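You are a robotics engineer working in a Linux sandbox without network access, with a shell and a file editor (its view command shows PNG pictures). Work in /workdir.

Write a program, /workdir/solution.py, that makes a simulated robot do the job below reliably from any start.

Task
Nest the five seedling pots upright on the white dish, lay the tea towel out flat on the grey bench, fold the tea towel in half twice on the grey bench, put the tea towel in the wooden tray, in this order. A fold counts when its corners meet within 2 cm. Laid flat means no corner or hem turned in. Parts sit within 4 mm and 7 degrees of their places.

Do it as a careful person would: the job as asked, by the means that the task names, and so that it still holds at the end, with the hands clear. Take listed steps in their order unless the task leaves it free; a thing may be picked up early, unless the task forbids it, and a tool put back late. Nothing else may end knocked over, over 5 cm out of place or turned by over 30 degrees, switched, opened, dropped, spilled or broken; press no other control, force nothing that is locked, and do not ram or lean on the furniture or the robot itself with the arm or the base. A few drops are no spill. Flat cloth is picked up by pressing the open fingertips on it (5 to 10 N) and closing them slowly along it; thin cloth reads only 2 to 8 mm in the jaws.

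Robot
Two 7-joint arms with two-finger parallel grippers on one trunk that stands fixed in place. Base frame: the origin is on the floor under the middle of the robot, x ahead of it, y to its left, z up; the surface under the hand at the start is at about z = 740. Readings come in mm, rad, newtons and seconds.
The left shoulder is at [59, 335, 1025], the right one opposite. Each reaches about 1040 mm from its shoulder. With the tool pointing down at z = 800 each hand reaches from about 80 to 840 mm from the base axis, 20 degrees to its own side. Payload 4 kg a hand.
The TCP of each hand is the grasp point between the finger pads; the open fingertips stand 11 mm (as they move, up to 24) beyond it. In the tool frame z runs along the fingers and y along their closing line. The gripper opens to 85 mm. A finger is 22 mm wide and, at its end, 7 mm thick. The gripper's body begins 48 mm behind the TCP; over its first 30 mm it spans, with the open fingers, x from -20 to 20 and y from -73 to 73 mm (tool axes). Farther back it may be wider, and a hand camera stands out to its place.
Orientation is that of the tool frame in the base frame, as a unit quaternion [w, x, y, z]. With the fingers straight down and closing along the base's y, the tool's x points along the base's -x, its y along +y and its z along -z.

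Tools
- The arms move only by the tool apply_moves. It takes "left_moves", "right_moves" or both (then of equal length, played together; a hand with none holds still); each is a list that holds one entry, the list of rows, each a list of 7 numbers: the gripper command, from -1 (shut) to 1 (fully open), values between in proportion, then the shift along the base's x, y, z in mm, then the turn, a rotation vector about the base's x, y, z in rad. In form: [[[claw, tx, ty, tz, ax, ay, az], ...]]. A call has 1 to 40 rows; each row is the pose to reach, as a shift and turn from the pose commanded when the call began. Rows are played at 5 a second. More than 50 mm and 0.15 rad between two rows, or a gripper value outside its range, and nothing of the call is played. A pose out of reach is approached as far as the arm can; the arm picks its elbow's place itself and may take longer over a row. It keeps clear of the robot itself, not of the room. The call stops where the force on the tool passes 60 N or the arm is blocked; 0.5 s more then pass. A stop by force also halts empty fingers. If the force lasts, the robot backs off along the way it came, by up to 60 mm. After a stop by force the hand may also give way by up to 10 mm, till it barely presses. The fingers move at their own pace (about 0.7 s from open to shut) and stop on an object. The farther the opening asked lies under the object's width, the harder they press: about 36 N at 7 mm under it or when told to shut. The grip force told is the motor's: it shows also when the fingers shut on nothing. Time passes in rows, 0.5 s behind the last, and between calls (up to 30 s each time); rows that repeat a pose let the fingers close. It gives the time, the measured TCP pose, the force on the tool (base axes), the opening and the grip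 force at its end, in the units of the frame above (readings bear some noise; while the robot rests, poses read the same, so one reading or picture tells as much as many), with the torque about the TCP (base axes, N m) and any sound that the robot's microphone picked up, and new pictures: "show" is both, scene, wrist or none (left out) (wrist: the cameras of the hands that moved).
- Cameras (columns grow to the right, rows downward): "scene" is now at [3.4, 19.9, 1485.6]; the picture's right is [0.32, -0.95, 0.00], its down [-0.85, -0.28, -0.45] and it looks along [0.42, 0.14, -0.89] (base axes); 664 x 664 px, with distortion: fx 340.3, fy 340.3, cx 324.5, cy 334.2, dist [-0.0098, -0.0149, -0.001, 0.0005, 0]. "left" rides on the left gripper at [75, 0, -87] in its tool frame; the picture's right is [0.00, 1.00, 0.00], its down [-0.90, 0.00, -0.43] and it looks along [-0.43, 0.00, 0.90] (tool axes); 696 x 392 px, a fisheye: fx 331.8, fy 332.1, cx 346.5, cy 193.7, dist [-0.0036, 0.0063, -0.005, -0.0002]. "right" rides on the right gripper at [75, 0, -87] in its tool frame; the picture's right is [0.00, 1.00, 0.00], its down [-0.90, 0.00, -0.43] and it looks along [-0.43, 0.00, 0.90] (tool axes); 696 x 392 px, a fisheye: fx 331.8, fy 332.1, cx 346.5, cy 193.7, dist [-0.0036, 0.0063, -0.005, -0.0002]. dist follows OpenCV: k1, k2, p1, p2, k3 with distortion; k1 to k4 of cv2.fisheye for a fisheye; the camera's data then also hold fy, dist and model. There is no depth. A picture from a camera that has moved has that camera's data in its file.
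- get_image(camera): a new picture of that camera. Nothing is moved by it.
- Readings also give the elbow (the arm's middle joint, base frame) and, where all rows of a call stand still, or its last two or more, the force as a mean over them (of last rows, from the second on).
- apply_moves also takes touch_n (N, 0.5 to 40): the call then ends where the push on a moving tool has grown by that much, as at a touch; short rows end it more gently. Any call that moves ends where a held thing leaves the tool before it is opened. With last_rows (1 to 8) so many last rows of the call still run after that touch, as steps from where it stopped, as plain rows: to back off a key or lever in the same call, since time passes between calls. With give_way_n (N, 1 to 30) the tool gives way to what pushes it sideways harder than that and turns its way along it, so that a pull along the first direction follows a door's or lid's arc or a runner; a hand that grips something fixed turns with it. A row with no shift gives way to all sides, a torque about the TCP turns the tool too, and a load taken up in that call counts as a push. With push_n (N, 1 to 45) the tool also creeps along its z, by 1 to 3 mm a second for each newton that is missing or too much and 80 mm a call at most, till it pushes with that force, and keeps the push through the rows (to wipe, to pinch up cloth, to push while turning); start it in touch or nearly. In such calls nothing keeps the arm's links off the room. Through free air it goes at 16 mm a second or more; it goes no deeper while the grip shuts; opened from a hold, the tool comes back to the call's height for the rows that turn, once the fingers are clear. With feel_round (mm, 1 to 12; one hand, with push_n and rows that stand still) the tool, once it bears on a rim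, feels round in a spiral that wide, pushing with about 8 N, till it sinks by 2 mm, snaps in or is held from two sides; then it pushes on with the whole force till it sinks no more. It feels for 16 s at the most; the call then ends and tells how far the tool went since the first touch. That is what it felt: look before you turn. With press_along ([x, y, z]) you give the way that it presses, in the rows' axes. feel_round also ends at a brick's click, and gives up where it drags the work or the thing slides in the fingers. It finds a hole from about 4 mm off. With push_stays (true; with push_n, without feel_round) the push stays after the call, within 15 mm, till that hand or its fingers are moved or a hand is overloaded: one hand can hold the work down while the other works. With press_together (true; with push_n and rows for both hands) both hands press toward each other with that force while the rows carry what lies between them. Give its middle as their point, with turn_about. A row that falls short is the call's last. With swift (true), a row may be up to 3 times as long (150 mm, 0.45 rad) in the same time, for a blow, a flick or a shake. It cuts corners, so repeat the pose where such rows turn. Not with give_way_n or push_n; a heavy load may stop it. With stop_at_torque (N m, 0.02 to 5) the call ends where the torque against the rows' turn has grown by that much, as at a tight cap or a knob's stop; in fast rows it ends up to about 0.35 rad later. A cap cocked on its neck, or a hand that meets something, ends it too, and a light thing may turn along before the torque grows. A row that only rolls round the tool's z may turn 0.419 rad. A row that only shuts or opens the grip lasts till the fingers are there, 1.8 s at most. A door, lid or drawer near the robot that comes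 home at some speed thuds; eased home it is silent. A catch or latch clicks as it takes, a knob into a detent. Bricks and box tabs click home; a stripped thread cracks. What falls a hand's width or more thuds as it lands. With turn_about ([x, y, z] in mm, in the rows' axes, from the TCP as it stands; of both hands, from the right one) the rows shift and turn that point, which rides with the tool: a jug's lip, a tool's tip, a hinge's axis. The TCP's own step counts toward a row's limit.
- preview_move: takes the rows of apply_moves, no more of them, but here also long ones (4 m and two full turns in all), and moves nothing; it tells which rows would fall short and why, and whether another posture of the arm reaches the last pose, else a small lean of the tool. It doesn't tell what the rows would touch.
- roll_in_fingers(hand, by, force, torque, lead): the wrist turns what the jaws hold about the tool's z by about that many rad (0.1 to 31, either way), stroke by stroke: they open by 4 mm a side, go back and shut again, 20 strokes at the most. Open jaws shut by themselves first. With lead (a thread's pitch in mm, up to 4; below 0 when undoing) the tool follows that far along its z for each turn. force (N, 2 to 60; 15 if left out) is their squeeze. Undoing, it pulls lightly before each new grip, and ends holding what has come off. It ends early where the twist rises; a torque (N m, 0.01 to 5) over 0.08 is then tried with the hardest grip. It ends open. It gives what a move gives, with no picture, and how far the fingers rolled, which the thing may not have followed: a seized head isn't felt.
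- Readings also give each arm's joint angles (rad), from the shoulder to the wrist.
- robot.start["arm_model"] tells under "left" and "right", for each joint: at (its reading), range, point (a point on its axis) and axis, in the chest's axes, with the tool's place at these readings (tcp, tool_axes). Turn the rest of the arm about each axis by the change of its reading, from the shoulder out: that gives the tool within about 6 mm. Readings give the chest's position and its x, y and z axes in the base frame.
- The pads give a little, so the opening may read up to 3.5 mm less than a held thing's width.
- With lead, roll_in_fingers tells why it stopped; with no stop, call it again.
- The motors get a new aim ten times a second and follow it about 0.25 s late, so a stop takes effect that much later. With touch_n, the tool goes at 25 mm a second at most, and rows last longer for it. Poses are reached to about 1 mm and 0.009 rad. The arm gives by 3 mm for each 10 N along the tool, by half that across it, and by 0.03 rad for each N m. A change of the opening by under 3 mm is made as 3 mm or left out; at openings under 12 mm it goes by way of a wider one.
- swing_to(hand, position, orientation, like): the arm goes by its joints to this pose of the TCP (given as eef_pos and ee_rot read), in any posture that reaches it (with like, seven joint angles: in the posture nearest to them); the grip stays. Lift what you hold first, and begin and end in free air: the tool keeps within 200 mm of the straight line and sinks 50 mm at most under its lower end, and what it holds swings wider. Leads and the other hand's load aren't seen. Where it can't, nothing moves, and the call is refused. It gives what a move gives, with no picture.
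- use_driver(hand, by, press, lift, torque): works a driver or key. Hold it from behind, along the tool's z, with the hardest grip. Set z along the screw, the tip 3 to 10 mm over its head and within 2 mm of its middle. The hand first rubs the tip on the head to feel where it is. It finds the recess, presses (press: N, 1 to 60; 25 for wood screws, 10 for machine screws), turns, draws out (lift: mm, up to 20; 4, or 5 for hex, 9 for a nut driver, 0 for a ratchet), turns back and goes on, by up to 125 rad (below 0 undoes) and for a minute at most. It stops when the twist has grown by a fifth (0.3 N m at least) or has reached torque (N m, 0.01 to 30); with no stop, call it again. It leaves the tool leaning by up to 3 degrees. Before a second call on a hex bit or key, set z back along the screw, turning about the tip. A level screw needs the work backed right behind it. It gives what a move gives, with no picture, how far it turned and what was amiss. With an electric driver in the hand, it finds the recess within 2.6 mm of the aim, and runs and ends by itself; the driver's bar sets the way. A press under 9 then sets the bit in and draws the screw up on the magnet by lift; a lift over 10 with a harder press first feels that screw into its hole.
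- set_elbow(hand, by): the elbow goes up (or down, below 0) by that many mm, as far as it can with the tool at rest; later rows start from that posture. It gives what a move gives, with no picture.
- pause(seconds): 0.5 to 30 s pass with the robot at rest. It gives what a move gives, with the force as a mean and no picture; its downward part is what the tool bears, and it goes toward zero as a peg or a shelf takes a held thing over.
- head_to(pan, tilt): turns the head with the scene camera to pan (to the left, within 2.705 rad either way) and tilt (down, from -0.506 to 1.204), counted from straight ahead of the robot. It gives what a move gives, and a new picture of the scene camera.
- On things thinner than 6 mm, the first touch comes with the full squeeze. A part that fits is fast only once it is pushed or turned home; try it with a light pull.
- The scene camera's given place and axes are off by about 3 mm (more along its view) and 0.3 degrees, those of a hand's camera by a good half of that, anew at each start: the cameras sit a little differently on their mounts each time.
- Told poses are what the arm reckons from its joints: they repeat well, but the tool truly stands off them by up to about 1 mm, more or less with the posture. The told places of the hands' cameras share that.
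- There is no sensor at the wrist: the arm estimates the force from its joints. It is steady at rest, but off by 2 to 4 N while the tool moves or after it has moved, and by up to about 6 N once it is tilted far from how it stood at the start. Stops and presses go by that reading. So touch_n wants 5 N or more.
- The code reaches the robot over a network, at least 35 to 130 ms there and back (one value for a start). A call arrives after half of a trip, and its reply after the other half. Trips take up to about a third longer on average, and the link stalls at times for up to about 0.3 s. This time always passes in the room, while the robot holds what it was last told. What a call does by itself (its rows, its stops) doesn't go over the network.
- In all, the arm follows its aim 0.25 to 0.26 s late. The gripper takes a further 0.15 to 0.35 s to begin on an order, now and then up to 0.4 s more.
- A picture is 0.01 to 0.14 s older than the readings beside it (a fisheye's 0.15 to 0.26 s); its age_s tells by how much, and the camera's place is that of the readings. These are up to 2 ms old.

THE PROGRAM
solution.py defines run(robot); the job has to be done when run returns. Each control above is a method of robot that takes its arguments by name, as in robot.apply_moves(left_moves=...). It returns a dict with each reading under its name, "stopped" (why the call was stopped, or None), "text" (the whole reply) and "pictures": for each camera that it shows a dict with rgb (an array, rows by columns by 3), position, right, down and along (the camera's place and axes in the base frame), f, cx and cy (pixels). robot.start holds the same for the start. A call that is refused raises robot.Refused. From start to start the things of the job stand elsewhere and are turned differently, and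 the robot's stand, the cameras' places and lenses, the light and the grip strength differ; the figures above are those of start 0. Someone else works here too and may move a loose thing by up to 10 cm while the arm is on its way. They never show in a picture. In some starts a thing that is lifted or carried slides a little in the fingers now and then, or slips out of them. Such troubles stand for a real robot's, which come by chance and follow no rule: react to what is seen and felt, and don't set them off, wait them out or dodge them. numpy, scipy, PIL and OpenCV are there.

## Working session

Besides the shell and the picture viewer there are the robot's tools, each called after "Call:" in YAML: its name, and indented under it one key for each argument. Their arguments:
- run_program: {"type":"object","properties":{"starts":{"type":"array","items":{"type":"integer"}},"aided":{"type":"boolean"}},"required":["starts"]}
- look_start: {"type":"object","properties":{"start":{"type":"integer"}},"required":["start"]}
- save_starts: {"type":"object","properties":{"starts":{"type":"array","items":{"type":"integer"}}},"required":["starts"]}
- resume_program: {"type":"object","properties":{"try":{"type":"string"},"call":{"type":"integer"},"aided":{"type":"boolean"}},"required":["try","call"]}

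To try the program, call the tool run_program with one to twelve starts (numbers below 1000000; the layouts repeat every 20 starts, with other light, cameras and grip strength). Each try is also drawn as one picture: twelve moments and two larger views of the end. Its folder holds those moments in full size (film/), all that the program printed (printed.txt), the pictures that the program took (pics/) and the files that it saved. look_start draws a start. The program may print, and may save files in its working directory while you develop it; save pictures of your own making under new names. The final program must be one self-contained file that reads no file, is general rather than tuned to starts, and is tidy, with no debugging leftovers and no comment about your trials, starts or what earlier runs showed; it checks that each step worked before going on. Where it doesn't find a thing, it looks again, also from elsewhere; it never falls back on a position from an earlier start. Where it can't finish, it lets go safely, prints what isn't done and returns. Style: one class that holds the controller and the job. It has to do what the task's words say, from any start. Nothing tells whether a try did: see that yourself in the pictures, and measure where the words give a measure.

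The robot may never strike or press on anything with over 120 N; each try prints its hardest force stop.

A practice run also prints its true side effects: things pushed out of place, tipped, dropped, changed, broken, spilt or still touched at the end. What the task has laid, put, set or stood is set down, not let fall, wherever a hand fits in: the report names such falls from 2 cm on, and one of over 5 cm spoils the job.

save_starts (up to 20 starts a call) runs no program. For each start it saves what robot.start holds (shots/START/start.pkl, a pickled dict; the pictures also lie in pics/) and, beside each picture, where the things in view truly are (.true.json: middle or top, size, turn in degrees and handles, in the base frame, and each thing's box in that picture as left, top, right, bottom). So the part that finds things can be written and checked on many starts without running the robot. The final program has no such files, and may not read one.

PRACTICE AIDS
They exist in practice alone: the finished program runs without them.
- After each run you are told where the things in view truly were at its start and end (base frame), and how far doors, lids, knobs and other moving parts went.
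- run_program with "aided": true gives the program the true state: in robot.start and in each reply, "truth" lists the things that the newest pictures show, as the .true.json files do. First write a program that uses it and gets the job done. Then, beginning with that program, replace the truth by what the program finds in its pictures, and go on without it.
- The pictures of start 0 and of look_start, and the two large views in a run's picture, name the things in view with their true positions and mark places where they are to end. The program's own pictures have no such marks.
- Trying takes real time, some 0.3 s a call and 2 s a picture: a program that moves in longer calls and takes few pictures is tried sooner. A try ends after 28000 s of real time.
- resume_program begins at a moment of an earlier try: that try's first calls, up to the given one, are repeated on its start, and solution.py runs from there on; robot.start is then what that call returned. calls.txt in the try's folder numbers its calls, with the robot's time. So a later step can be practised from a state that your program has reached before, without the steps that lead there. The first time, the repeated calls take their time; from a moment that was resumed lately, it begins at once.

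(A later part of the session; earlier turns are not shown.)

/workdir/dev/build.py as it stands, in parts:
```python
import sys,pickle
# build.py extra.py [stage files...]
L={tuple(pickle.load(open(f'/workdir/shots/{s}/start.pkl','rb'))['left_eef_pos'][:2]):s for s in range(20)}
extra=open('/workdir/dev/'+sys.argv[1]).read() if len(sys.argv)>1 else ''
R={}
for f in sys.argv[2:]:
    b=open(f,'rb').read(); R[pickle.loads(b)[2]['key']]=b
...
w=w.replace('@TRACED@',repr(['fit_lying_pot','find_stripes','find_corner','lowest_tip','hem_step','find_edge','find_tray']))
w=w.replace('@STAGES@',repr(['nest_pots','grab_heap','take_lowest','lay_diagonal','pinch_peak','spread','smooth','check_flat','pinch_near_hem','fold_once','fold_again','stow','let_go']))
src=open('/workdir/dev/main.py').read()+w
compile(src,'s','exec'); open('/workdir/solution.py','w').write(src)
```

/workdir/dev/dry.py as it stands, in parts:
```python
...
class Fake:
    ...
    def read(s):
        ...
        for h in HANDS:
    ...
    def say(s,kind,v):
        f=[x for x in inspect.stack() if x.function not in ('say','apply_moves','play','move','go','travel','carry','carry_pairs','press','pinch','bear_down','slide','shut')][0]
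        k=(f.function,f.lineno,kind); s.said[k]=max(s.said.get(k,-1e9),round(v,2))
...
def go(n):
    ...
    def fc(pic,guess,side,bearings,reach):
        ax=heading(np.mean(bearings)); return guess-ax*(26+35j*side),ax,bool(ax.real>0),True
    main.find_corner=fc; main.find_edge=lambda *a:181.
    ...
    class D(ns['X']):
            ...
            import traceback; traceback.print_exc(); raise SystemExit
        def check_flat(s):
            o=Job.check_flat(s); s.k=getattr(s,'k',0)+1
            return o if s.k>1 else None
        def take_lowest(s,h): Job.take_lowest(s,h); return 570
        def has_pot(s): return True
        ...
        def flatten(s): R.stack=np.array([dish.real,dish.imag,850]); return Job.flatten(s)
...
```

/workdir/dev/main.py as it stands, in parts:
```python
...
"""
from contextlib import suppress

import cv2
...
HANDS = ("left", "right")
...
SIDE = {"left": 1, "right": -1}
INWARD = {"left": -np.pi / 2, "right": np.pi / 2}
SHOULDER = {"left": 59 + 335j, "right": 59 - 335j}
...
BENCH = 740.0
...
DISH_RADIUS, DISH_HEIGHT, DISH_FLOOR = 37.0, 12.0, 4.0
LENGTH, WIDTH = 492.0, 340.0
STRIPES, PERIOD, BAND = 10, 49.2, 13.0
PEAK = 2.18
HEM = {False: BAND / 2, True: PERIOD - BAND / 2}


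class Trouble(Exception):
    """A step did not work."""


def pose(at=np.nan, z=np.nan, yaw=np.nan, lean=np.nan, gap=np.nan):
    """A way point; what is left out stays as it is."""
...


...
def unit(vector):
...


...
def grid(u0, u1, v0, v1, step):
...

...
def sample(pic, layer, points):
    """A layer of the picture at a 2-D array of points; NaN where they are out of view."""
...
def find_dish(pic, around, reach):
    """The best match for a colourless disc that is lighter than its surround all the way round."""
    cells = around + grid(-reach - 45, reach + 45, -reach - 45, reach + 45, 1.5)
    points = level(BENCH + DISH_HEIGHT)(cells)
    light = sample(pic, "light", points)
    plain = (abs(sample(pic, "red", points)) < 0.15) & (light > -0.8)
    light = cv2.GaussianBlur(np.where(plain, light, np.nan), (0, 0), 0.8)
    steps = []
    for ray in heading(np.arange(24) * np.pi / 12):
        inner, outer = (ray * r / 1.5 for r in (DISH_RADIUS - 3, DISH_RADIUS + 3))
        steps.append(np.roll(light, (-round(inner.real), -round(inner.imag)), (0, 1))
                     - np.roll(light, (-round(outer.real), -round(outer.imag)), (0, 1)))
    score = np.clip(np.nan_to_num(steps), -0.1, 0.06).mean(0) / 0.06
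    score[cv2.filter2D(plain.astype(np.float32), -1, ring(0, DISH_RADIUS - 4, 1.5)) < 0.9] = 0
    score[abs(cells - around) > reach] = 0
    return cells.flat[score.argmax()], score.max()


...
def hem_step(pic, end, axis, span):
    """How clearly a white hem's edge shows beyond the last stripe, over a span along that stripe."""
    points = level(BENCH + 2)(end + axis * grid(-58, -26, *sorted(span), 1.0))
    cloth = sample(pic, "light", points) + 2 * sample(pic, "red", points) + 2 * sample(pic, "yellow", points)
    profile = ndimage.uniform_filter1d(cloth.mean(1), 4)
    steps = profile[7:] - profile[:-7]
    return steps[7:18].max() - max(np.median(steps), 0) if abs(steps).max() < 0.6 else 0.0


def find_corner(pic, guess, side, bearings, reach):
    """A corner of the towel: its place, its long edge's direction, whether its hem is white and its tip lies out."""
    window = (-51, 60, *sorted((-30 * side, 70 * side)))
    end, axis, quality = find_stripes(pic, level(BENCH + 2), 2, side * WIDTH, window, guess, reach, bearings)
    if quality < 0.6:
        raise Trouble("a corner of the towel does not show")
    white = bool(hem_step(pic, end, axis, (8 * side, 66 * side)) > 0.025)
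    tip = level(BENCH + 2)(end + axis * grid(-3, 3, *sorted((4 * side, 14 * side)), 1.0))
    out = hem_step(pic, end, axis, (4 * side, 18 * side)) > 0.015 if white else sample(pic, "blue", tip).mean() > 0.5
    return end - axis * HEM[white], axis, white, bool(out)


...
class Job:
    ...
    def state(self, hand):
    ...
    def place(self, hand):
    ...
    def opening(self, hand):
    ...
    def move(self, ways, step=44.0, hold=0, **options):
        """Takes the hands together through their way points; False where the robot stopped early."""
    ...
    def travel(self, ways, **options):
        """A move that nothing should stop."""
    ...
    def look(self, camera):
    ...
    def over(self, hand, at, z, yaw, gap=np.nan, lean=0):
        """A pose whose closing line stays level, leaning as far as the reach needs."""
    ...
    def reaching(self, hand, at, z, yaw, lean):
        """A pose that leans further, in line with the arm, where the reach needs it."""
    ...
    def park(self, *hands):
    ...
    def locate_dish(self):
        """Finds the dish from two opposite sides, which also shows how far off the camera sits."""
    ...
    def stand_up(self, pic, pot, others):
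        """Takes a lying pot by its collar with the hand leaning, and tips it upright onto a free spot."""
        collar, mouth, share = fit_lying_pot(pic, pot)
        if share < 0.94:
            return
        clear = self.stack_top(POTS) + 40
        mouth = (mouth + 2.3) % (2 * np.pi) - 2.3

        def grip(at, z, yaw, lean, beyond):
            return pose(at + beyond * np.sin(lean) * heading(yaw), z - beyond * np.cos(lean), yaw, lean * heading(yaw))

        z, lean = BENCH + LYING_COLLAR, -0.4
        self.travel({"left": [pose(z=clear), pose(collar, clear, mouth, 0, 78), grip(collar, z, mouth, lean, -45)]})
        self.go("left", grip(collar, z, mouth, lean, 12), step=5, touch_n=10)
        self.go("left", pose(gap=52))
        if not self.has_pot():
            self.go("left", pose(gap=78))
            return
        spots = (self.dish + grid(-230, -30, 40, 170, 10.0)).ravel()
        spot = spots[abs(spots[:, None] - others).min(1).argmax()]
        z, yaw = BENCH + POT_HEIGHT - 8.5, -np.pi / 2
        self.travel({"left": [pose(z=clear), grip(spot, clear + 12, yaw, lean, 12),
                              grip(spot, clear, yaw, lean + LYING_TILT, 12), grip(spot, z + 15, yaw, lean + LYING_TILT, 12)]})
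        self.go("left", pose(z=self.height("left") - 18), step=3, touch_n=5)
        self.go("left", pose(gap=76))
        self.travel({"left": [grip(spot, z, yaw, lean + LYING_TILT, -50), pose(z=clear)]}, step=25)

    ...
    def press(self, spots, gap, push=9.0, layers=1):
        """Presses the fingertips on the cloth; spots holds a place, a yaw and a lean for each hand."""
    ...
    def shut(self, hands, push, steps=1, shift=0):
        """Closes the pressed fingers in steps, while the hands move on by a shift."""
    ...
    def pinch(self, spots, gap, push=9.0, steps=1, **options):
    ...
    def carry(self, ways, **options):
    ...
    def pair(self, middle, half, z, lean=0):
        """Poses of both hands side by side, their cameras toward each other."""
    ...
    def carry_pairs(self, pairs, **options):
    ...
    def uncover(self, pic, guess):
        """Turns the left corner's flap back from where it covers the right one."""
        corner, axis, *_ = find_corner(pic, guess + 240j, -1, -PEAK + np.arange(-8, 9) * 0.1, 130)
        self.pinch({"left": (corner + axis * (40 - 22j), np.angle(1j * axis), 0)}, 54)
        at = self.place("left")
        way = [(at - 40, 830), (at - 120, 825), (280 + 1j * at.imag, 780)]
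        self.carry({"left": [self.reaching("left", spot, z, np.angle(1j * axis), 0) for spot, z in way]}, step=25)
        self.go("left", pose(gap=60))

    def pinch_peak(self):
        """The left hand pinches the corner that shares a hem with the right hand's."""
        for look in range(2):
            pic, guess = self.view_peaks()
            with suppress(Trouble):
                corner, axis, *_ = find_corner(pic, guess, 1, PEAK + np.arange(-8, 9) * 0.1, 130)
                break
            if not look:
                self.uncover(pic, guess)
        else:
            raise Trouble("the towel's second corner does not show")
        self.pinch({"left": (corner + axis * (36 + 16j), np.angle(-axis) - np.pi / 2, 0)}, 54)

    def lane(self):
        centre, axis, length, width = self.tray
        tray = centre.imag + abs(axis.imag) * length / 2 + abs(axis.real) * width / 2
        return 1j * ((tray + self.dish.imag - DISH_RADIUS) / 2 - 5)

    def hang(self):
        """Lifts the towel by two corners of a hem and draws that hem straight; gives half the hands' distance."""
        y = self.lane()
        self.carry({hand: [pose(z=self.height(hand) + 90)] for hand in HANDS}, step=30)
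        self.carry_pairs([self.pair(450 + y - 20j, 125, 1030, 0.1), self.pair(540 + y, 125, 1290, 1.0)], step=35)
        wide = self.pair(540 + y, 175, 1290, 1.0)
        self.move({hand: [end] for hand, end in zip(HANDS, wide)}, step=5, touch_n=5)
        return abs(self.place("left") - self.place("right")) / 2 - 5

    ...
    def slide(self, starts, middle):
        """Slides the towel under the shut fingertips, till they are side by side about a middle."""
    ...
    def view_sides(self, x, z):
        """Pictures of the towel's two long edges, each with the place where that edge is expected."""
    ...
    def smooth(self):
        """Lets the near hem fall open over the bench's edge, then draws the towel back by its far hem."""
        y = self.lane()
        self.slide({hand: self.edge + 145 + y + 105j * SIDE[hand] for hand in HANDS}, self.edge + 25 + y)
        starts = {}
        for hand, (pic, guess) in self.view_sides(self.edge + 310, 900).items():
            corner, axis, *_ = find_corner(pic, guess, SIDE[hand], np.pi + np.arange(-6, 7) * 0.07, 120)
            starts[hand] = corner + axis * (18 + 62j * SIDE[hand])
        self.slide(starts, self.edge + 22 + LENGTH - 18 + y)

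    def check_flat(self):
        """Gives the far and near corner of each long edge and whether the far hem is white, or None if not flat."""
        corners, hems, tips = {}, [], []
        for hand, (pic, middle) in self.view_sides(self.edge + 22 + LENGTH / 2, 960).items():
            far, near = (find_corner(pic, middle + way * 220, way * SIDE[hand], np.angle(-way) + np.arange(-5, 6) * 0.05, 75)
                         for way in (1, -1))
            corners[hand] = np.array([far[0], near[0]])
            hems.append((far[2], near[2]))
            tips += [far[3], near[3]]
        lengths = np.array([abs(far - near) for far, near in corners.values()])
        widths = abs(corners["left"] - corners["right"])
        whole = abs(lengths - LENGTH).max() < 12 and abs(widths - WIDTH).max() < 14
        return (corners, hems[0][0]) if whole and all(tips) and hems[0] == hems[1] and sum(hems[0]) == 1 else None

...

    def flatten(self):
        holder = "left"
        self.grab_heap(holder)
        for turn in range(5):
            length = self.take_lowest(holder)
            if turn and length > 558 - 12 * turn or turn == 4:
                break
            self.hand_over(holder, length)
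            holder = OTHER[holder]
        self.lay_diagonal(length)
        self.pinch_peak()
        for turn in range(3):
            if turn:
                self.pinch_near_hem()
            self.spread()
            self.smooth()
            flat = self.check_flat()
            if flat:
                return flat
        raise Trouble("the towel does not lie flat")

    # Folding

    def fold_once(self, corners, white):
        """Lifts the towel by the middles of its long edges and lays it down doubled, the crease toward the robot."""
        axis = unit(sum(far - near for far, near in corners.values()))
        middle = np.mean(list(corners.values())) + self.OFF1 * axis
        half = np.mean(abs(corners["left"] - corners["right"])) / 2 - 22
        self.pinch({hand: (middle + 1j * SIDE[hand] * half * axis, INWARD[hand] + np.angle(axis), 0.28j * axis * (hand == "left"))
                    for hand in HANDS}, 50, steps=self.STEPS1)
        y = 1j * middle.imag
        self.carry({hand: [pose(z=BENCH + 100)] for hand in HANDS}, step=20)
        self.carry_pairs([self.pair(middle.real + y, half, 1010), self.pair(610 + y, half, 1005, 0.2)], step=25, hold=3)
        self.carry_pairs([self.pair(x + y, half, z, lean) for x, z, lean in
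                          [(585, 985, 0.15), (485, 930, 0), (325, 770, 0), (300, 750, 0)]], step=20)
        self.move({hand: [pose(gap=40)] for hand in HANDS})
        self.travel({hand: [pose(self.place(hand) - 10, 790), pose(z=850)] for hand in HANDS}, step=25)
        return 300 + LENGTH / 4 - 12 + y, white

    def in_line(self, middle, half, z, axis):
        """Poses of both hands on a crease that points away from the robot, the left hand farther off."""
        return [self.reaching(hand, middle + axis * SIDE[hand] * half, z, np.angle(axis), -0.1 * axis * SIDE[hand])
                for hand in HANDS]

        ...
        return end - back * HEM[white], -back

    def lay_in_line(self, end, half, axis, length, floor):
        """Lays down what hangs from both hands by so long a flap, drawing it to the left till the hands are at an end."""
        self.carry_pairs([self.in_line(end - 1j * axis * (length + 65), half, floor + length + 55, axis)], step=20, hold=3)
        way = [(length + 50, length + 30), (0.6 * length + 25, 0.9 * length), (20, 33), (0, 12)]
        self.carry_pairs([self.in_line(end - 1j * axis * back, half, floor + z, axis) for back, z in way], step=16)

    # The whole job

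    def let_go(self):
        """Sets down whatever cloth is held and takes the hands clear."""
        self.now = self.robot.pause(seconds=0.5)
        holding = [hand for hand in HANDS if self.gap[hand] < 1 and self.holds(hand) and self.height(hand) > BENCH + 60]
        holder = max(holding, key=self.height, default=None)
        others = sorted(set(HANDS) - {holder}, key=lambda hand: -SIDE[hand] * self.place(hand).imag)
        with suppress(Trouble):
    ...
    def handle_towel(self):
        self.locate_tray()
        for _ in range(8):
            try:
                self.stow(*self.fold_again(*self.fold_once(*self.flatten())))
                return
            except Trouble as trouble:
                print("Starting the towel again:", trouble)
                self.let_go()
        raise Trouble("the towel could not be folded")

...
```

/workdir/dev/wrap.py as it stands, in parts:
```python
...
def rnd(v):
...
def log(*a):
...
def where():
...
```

```bash
cd /workdir; cp dev/main.py dev/main_v4.py; python - <<'E'
import re
p='dev/main.py'; s=open(p).read()
def rep(a,b):
    global s
    assert s.count(a)==1,(a,s.count(a)); s=s.replace(a,b)
def cut(a,b,new):
    global s
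    i=s.index(a); j=s.index(b,i); s=s[:i]+new+s[j:]
rep('''    profile = ndimage.uniform_filter1d(cloth.mean(1), 4)
    steps = profile[7:] - profile[:-7]
    return steps[7:18].max() - max(np.median(steps), 0) if abs(steps).max() < 0.6 else 0.0''',
'''    off_bench = ndimage.binary_dilation(~(light.mean(1) > light.mean(1)[-1] - 0.45), iterations=4)
    profile = np.where(off_bench, np.nan, ndimage.uniform_filter1d(np.nan_to_num(cloth.mean(1)), 4))
    steps = np.nan_to_num(profile[7:] - profile[:-7])
    return steps[7:18].max() - max(np.median(steps), 0)''')
rep('''    cloth = sample(pic, "light", points) + 2''','''    light = sample(pic, "light", points)
    cloth = light + 2''')
rep('''        spots = (self.dish + grid(-230, -30, 40, 170, 10.0)).ravel()
''','''        spots = (self.dish + grid(-230, -30, 40, 170, 10.0)).ravel()
        spots = spots[abs(spots + 300j - SHOULDER["left"]) < 680]
''')
rep('''        self.pinch({"left": (corner + axis * (36 + 16j), np.angle(-axis) - np.pi / 2, 0)}, 54)''',
    '''        self.pinch({"left": (corner + axis * (TAIL + 26j), np.angle(-axis) - np.pi / 2, 0)}, 2 * TAIL + 5)''')
rep('PEAK = 2.18\n','PEAK = 2.18\nTAIL = 20.0\n')
rep('''        self.slide(starts, self.edge + 22 + LENGTH - 18 + y)''','''        self.slide(starts, self.edge + 30 + LENGTH - 18 + y)''')
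cut('    def check_flat(self):','    def flatten(self):','''    def find_hems(self):
        """The corners of the far hem (1) and of the near one (-1), where both of them show about a width apart."""
        views, hems = self.view_sides(self.edge + 22 + LENGTH / 2, 960), {}
        for way in (1, -1):
            with suppress(Trouble):
                hem = {hand: find_corner(pic, middle + way * 220, way * SIDE[hand], np.angle(-way) + np.arange(-5, 6) * 0.05, 75)
                       for hand, (pic, middle) in views.items()}
                if abs(hem["left"].at - hem["right"].at - 1j * WIDTH) < 80:
                    hems[way] = hem
        return hems

    def pinch_hem(self, hems):
        """Pinches a hem at both corners; the far one if it can, so that the hems take turns at hanging free."""
        if not hems:
            raise Trouble("both hems of the towel are out of shape")
        way = max(hems)
        self.pinch({hand: (corner.at + corner.axis * (TAIL + 28j * way * SIDE[hand]), INWARD[hand] + np.angle(-way * corner.axis), 0)
                    for hand, corner in hems[way].items()}, 2 * TAIL + 5)

''')
cut('        for turn in range(3):\n            if turn:','    # Folding','''        for turn in range(4):
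            self.spread()
            self.smooth()
            hems = self.find_hems()
            if lies_flat(hems):
                return hems
            if turn < 3:
                self.pinch_hem(hems)
        raise Trouble("the towel does not lie flat")

''')
rep('''    return end - axis * HEM[white], axis, white, bool(out)
''','''    return Corner(end - axis * HEM[white], axis, white, bool(out))


def lies_flat(hems):
    """Whether all four tips lie out, a full length and width apart, with one white hem and one blue."""
    if len(hems) < 2:
        return False
    far, near = hems[1], hems[-1]
    return (all(corner.out for hem in hems.values() for corner in hem.values())
            and all(abs(abs(far[hand].at - near[hand].at) - LENGTH) < 12 and far[hand].white != near[hand].white for hand in HANDS)
            and all(abs(abs(hem["left"].at - hem["right"].at) - WIDTH) < 14 for hem in hems.values())
            and far["left"].white == far["right"].white)
''')
rep('from contextlib import suppress\n','from collections import namedtuple\nfrom contextlib import suppress\n')
rep('''

class Trouble(Exception):''','''
Corner = namedtuple("Corner", "at axis white out")


class Trouble(Exception):''')
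rep('''        corner, axis, *_ = find_corner(pic, guess + 240j''','''        corner, axis, *_ = find_corner(pic, guess + 240j''')
cut('    def lane(self):','    def hang(self):','''    def lane(self, clear=np.inf):
        """The middle of the room between tray and dish, or of a towel that is so far clear of the tray."""
        centre, axis, length, width = self.tray
        tray = centre.imag + abs(axis.imag) * length / 2 + abs(axis.real) * width / 2
        dish = self.dish.imag - DISH_RADIUS
        return 1j * (min(tray + clear + WIDTH / 2, dish - 18 - WIDTH / 2) if clear < np.inf else (tray + dish) / 2 - 5)

''')
cut('    def fold_once(self','    def in_line(self','''    def fold_once(self, hems):
        """Lifts the towel by the middles of its long edges and lays it down doubled, the crease toward the robot."""
        far, near = ({hand: corner.at for hand, corner in hems[way].items()} for way in (1, -1))
        axis = unit(sum(far.values()) - sum(near.values()))
        middle = np.mean([*far.values(), *near.values()])
        half = abs(far["left"] + near["left"] - far["right"] - near["right"]) / 4 - 22
        self.pinch({hand: (middle + 1j * SIDE[hand] * half * axis, INWARD[hand] + np.angle(axis), 0.28j * axis * (hand == "left"))
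                    for hand in HANDS}, 50)
        y = self.lane(50)
        self.carry({hand: [pose(z=BENCH + 100)] for hand in HANDS}, step=20)
        self.carry_pairs([self.pair(middle.real + 1j * middle.imag, half, 1010), self.pair(540 + y, half, 1050)], step=25, hold=2)
        self.settle(540 + y, half)
        self.carry_pairs([self.pair(690 + y, half, 1005, 0.3)], step=25, hold=3)
        self.carry_pairs([self.pair(x + y, half, z, lean) for x, z, lean in
                          [(665, 985, 0.25), (570, 930, 0.1), (415, 770, 0), (390, 750, 0)]], step=20)
        self.move({hand: [pose(gap=40)] for hand in HANDS})
        self.travel({hand: [pose(self.place(hand) - 10, 790), pose(z=850)] for hand in HANDS}, step=25)
        return 500 + y, hems[1]["left"].white

    def settle(self, middle, half):
        """Tilts the hanging towel from side to side, less each time, so that its two halves hang alike."""
        self.carry({hand: [pose(middle + 1j * SIDE[hand] * np.sqrt(half ** 2 - rise ** 2), 1050 + SIDE[hand] * rise)
                           for rise in (25, 50, 25, 0, -35, 0, 18, 0, -8, 0)] for hand in HANDS}, step=25, hold=2)

''')
cut('    def in_line(self','    # The whole job','''    def in_line(self, places, z, axis):
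        """Poses of both hands on a line that points away from the robot, the left hand farther off."""
        return [self.reaching(hand, places[hand], z, np.angle(axis), -0.1 * axis * SIDE[hand]) for hand in HANDS]

    def scoop(self, inner, axis, gap, push, layers):
        """Takes up the towel's right edge: one finger of each hand holds the cloth down, the other sweeps the edge to it."""
        places = {hand: at - 0.5j * axis * gap for hand, at in inner.items()}
        self.travel({"right": [self.rise("right", 900), pose(places["right"] - 220j - 20, 900, np.angle(axis), 0.1 * axis, gap)],
                     "left": [self.rise("left", 900), pose(places["left"] + 20 * axis, 900, np.angle(axis), -0.1 * axis, gap)]})
        self.press({hand: (at, np.angle(axis), axis * (1.1j * layers / gap - 0.1 * SIDE[hand])) for hand, at in places.items()},
                   gap, push, layers=layers / 2)
        self.shut(HANDS, push, gap // 4, 0.5j * axis * gap)

    def release(self, outward, gap):
        """Opens the hands to one side, so that the edge they hold falls that way, and lifts them off."""
        ways = {}
        for hand in HANDS:
            at, z, _, lean, _ = self.state(hand)
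            slope = outward + 0j, abs((lean / outward).real)
            ways[hand] = [pose(at + outward * g / 2, z + slope[1] * g / 2, gap=g) for g in np.linspace(14, gap, 5)]
        self.move(ways, hold=3)
        self.travel({hand: [pose(z=800), pose(z=890)] for hand in HANDS}, step=25)
        self.travel({"right": [pose(self.place("right") - 160j - 20, 900)]})

''')
rep('''self.stow(*self.fold_again(*self.fold_once(*self.flatten())))''','''self.stow(*self.fold_again(*self.fold_once(self.flatten())))''')
open(p,'w').write(s)
b=open('dev/build.py').read().replace("'check_flat','pinch_near_hem'","'find_hems','pinch_hem'"); open('dev/build.py','w').write(b)
E
cat > dev/x6.py <<'E'
    ORDER = [0, 2, 3, 4, 8, 9, 10, 11, 12, 13, 15, 19, 14, 17, 1, 5, 6, 7, 16, 18]
    index = property(lambda s: s.ORDER.index(s.layout))
    restarts = 0

    def corners(self, camera):
        self.look(camera)
        return self.own[:, 0] + 1j * self.own[:, 1]

    def outline(self):
        quad = np.array([t for t in self.truth if t["name"] == "tea towel"][0]["corners"])
        return quad[:, 0] + 1j * quad[:, 1]

    def nest_pots(self):
        self.locate_dish()

    def spread(self):
        log("== spread")
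        Job.spread(self)
        log("== spread_done")
        self.view_sides(self.edge + LENGTH / 2, 960)

    def settle(self, middle, half):
        self.look("scene")
        if self.index % 3:
            Job.settle(self, middle, half)
            self.look("scene")

    def let_go(self):
        log("== let_go", traceback.format_exc().splitlines()[-1])
        self.restarts += 1
        Job.let_go(self)
        if self.restarts >= 2 or self.now["time_s"] > 260:
            raise RuntimeError("enough")

    def view_edges(self, middle):
        self.travel({hand: [self.rise(hand, 900), self.over(hand, middle + 40 + 200j * SIDE[hand], 915, INWARD[hand], 85)] for hand in HANDS}, hold=1)
        return {hand: self.look(hand) for hand in HANDS}

    def view_top(self, hand, middle, axis):
        side = 1j * axis * SIDE[hand]
        self.travel({hand: [self.rise(hand, 900), self.over(hand, middle + 30 * axis - 5 * side, 950, np.angle(-side), 85, 0.25 * -side)]}, hold=1)
        return self.look(hand)

    def fold_again(self, middle, white):
        log("== fold_again")
        self.view_edges(middle)
        c = self.own[:, 0] + 1j * self.own[:, 1]
        top, bottom = (sorted(c[k], key=lambda p: p.imag) for k in (([1, 2], [0, 3]) if white else ([0, 3], [1, 2])))
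        crease = sorted(sorted(self.outline(), key=lambda p: p.real)[:2], key=lambda p: p.imag)
        log("RES1", self.index % 3 > 0, rnd(np.array(top) - bottom), "top", rnd(top), "crease", rnd(crease))
        axis = unit(sum(top) - sum(crease))
        g = (39, 45)[self.index % 2]
        d = ((top[0] - bottom[0]) / axis).imag
        inner, goal = {}, {}
        for hand, s in (("left", 30), ("right", 218)):
            p, q = (top[k] + (crease[k] - top[k]) * s / 243 for k in (0, 1))
            dh = d * (1 - s / 243)
            inner[hand] = p + 1j * axis * (g + max(-dh, 0) - 0.3 * abs(dh))
            goal[hand] = q - 1j * axis * (((inner[hand] - p) / axis).imag + dh - 1) + 1j * axis * dh * 0.7
        gap = int(g + 8 + 0.7 * abs(d))
        self.scoop(inner, axis, gap, 9, 2)
        c1 = self.corners("left")
        log("EXP2", g, gap, "d", rnd(d), "gaps", self.opening("left"), self.opening("right"), "moved", rnd((c1 - c).imag))
        start = {hand: self.place(hand) for hand in HANDS}
        def arc(way):
            self.carry_pairs([self.in_line({h: start[h] + (goal[h] - start[h]) * t for h in HANDS}, BENCH + z, axis) for t, z in way], step=16, hold=2)
        arc([(0.04, 25), (0.25, 75), (0.5, 100)])
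        self.look("left"); self.look("scene")
        arc([(0.75, 78), (0.95, 30), (1, 11)])
        self.look("left")
        self.release(1j * axis, 56)
        self.look("left")
        middle = (sum(top) + sum(crease)) / 4 + 88j * axis
        self.view_top("left", middle, axis)
        c2 = self.own[:, 0] + 1j * self.own[:, 1]
        log("RES2", rnd(abs(c2[:, None] - c2).max()), rnd(c2 - top[1]), "static moved", rnd((c2 - c)[c.imag > c.imag.mean()]))
        return middle, axis, white

    def stow(self, middle, axis, white):
        log("== stow")
        c0 = self.own[:, 0] + 1j * self.own[:, 1]
        a, b = sorted(sorted(self.outline(), key=lambda p: p.imag)[:2], key=lambda p: p.real)
        axis = unit(b - a)
        gap, half, mode = 64, 96, (0, 1, 2, 0)[self.index // 3 % 4]
        at = (a + b) / 2 + 1j * axis * (gap - 9)
        self.scoop({h: at + axis * half * SIDE[h] for h in HANDS}, axis, gap, 8, 4)
        c1 = self.corners("left")
        log("EXP3", mode, "gaps", self.opening("left"), self.opening("right"), "moved", rnd((c1 - c0).imag))
        centre, along, *_ = self.tray
        def line(at, z, axis):
            return self.in_line({h: at + axis * half * SIDE[h] for h in HANDS}, z, axis)
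        side = 1j * along
        if mode < 2:
            z = (792, 825)[mode]
            self.carry_pairs([line(at - 25j * axis, 770, axis), line(at - 60j * axis, z, axis), line(centre + 150 * side, z, along), line(centre + 60 * side, z, along)], step=16)
            self.look("left")
            self.carry_pairs([line(centre + 10 * side, 785, along), line(centre - 30 * side, 757, along)], step=12, hold=2)
        else:
            self.carry_pairs([line(at + 10j * axis, 780, axis), line(at + 50j * axis, 860, axis), line(at, 905, axis), line(centre + 100 * side, 905, along)], step=20, hold=3)
            self.look("left")
            self.carry_pairs([line(centre + k * side, z, along) for k, z in ((95, 872), (65, 845), (-10, 775), (-30, 757))], step=12, hold=2)
        self.look("left")
        self.release(-side, 54)
        self.travel({"left": [pose(self.place("left") + 250j + 30, 930)]})
        self.park("left")
        self.view_top("right", centre, along)
        c2 = self.own[:, 0] + 1j * self.own[:, 1]
        log("RES3", mode, rnd(abs(c2[:, None] - c2).max()), rnd((c0 - c0.mean()) / axis), "->", rnd((c2 - c2.mean()) / along), "in tray", rnd((c2.mean() - centre) / along))
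E
python - <<'E'
p='/workdir/dev/dry.py'; s=open(p).read()
s=s.replace("return guess-ax*(26+35j*side),ax,bool(ax.real>0),True","return Corner(guess-ax*(26+35j*side),ax,bool(ax.real>0),True)")
s=s.replace("""        def check_flat(s):
            o=Job.check_flat(s); s.k=getattr(s,'k',0)+1
            return o if s.k>1 else None
""","""        def find_hems(s):
            o=Job.find_hems(s); s.k=getattr(s,'k',0)+1
            if s.k==1: o[1]['left']=o[1]['left']._replace(out=False)
            return o
        def fold_again(s,m,w):
            y=m.imag; s.own=np.array([[620,y-172,741],[615,y-177,741],[615,y+167,741],[620,y+172,741.]]); s.truth=[dict(name='tea towel',corners=[[377,y-172,741],[620,y-172,741],[377,y+172,741],[620,y+172,741]])]
            o=ns['X'].fold_again(s,m,w); s.truth=[dict(name='tea towel',corners=[[377,y+4,741],[620,y+4,741],[377,y+172,741],[620,y+172,741]])]
            return o
""")
s=s.replace("'slide','shut')","'slide','shut','arc')")
open(p,'w').write(s)
E
time python dev/dry.py x6.py 8 19 13 3
```

```text
8 time 282
    ('fold_once', 882, 'stack') -26.75
    ('view_edges', 38, 'stack') -28.89
    ('release', 914, 'clash upper/fore') 2.35
    ('release', 915, 'clash upper/fore') -17.52
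    ('scoop', 902, 'clash upper/fore') 15.62
    ('scoop', 904, 'clash upper/fore') 1.55
    ('stow', 97, 'clash upper/fore') -10.13
19 time 280
    ('hang', 787, 'clash camera/camera') -20.0
    ('release', 914, 'clash upper/fore') -6.88
    ('release', 915, 'clash upper/fore') -18.12
    ('stow', 97, 'clash fore/fore') -3.94
    ('stow', 97, 'clash back/camera') -11.77
    ('stow', 99, 'clash back/camera') 0.06
    ('release', 913, 'clash back/camera') -2.18
    ('release', 914, 'clash back/camera') -1.55
    ('release', 915, 'clash back/camera') -18.81
13 time 276
    ('fold_once', 882, 'stack') -27.77
    ('view_edges', 38, 'stack') -29.09
    ('release', 914, 'clash upper/wrist') 1.63
    ('release', 914, 'clash upper/fore') -5.04
    ('release', 915, 'clash upper/fore') -15.61
3 time 281
    ('hang', 787, 'clash camera/camera') -20.0
    ('release', 914, 'clash upper/fore') -3.23
    ('release', 915, 'clash upper/fore') -15.59
real	0m17.288s
user	0m16.393s
sys	0m0.665s
```

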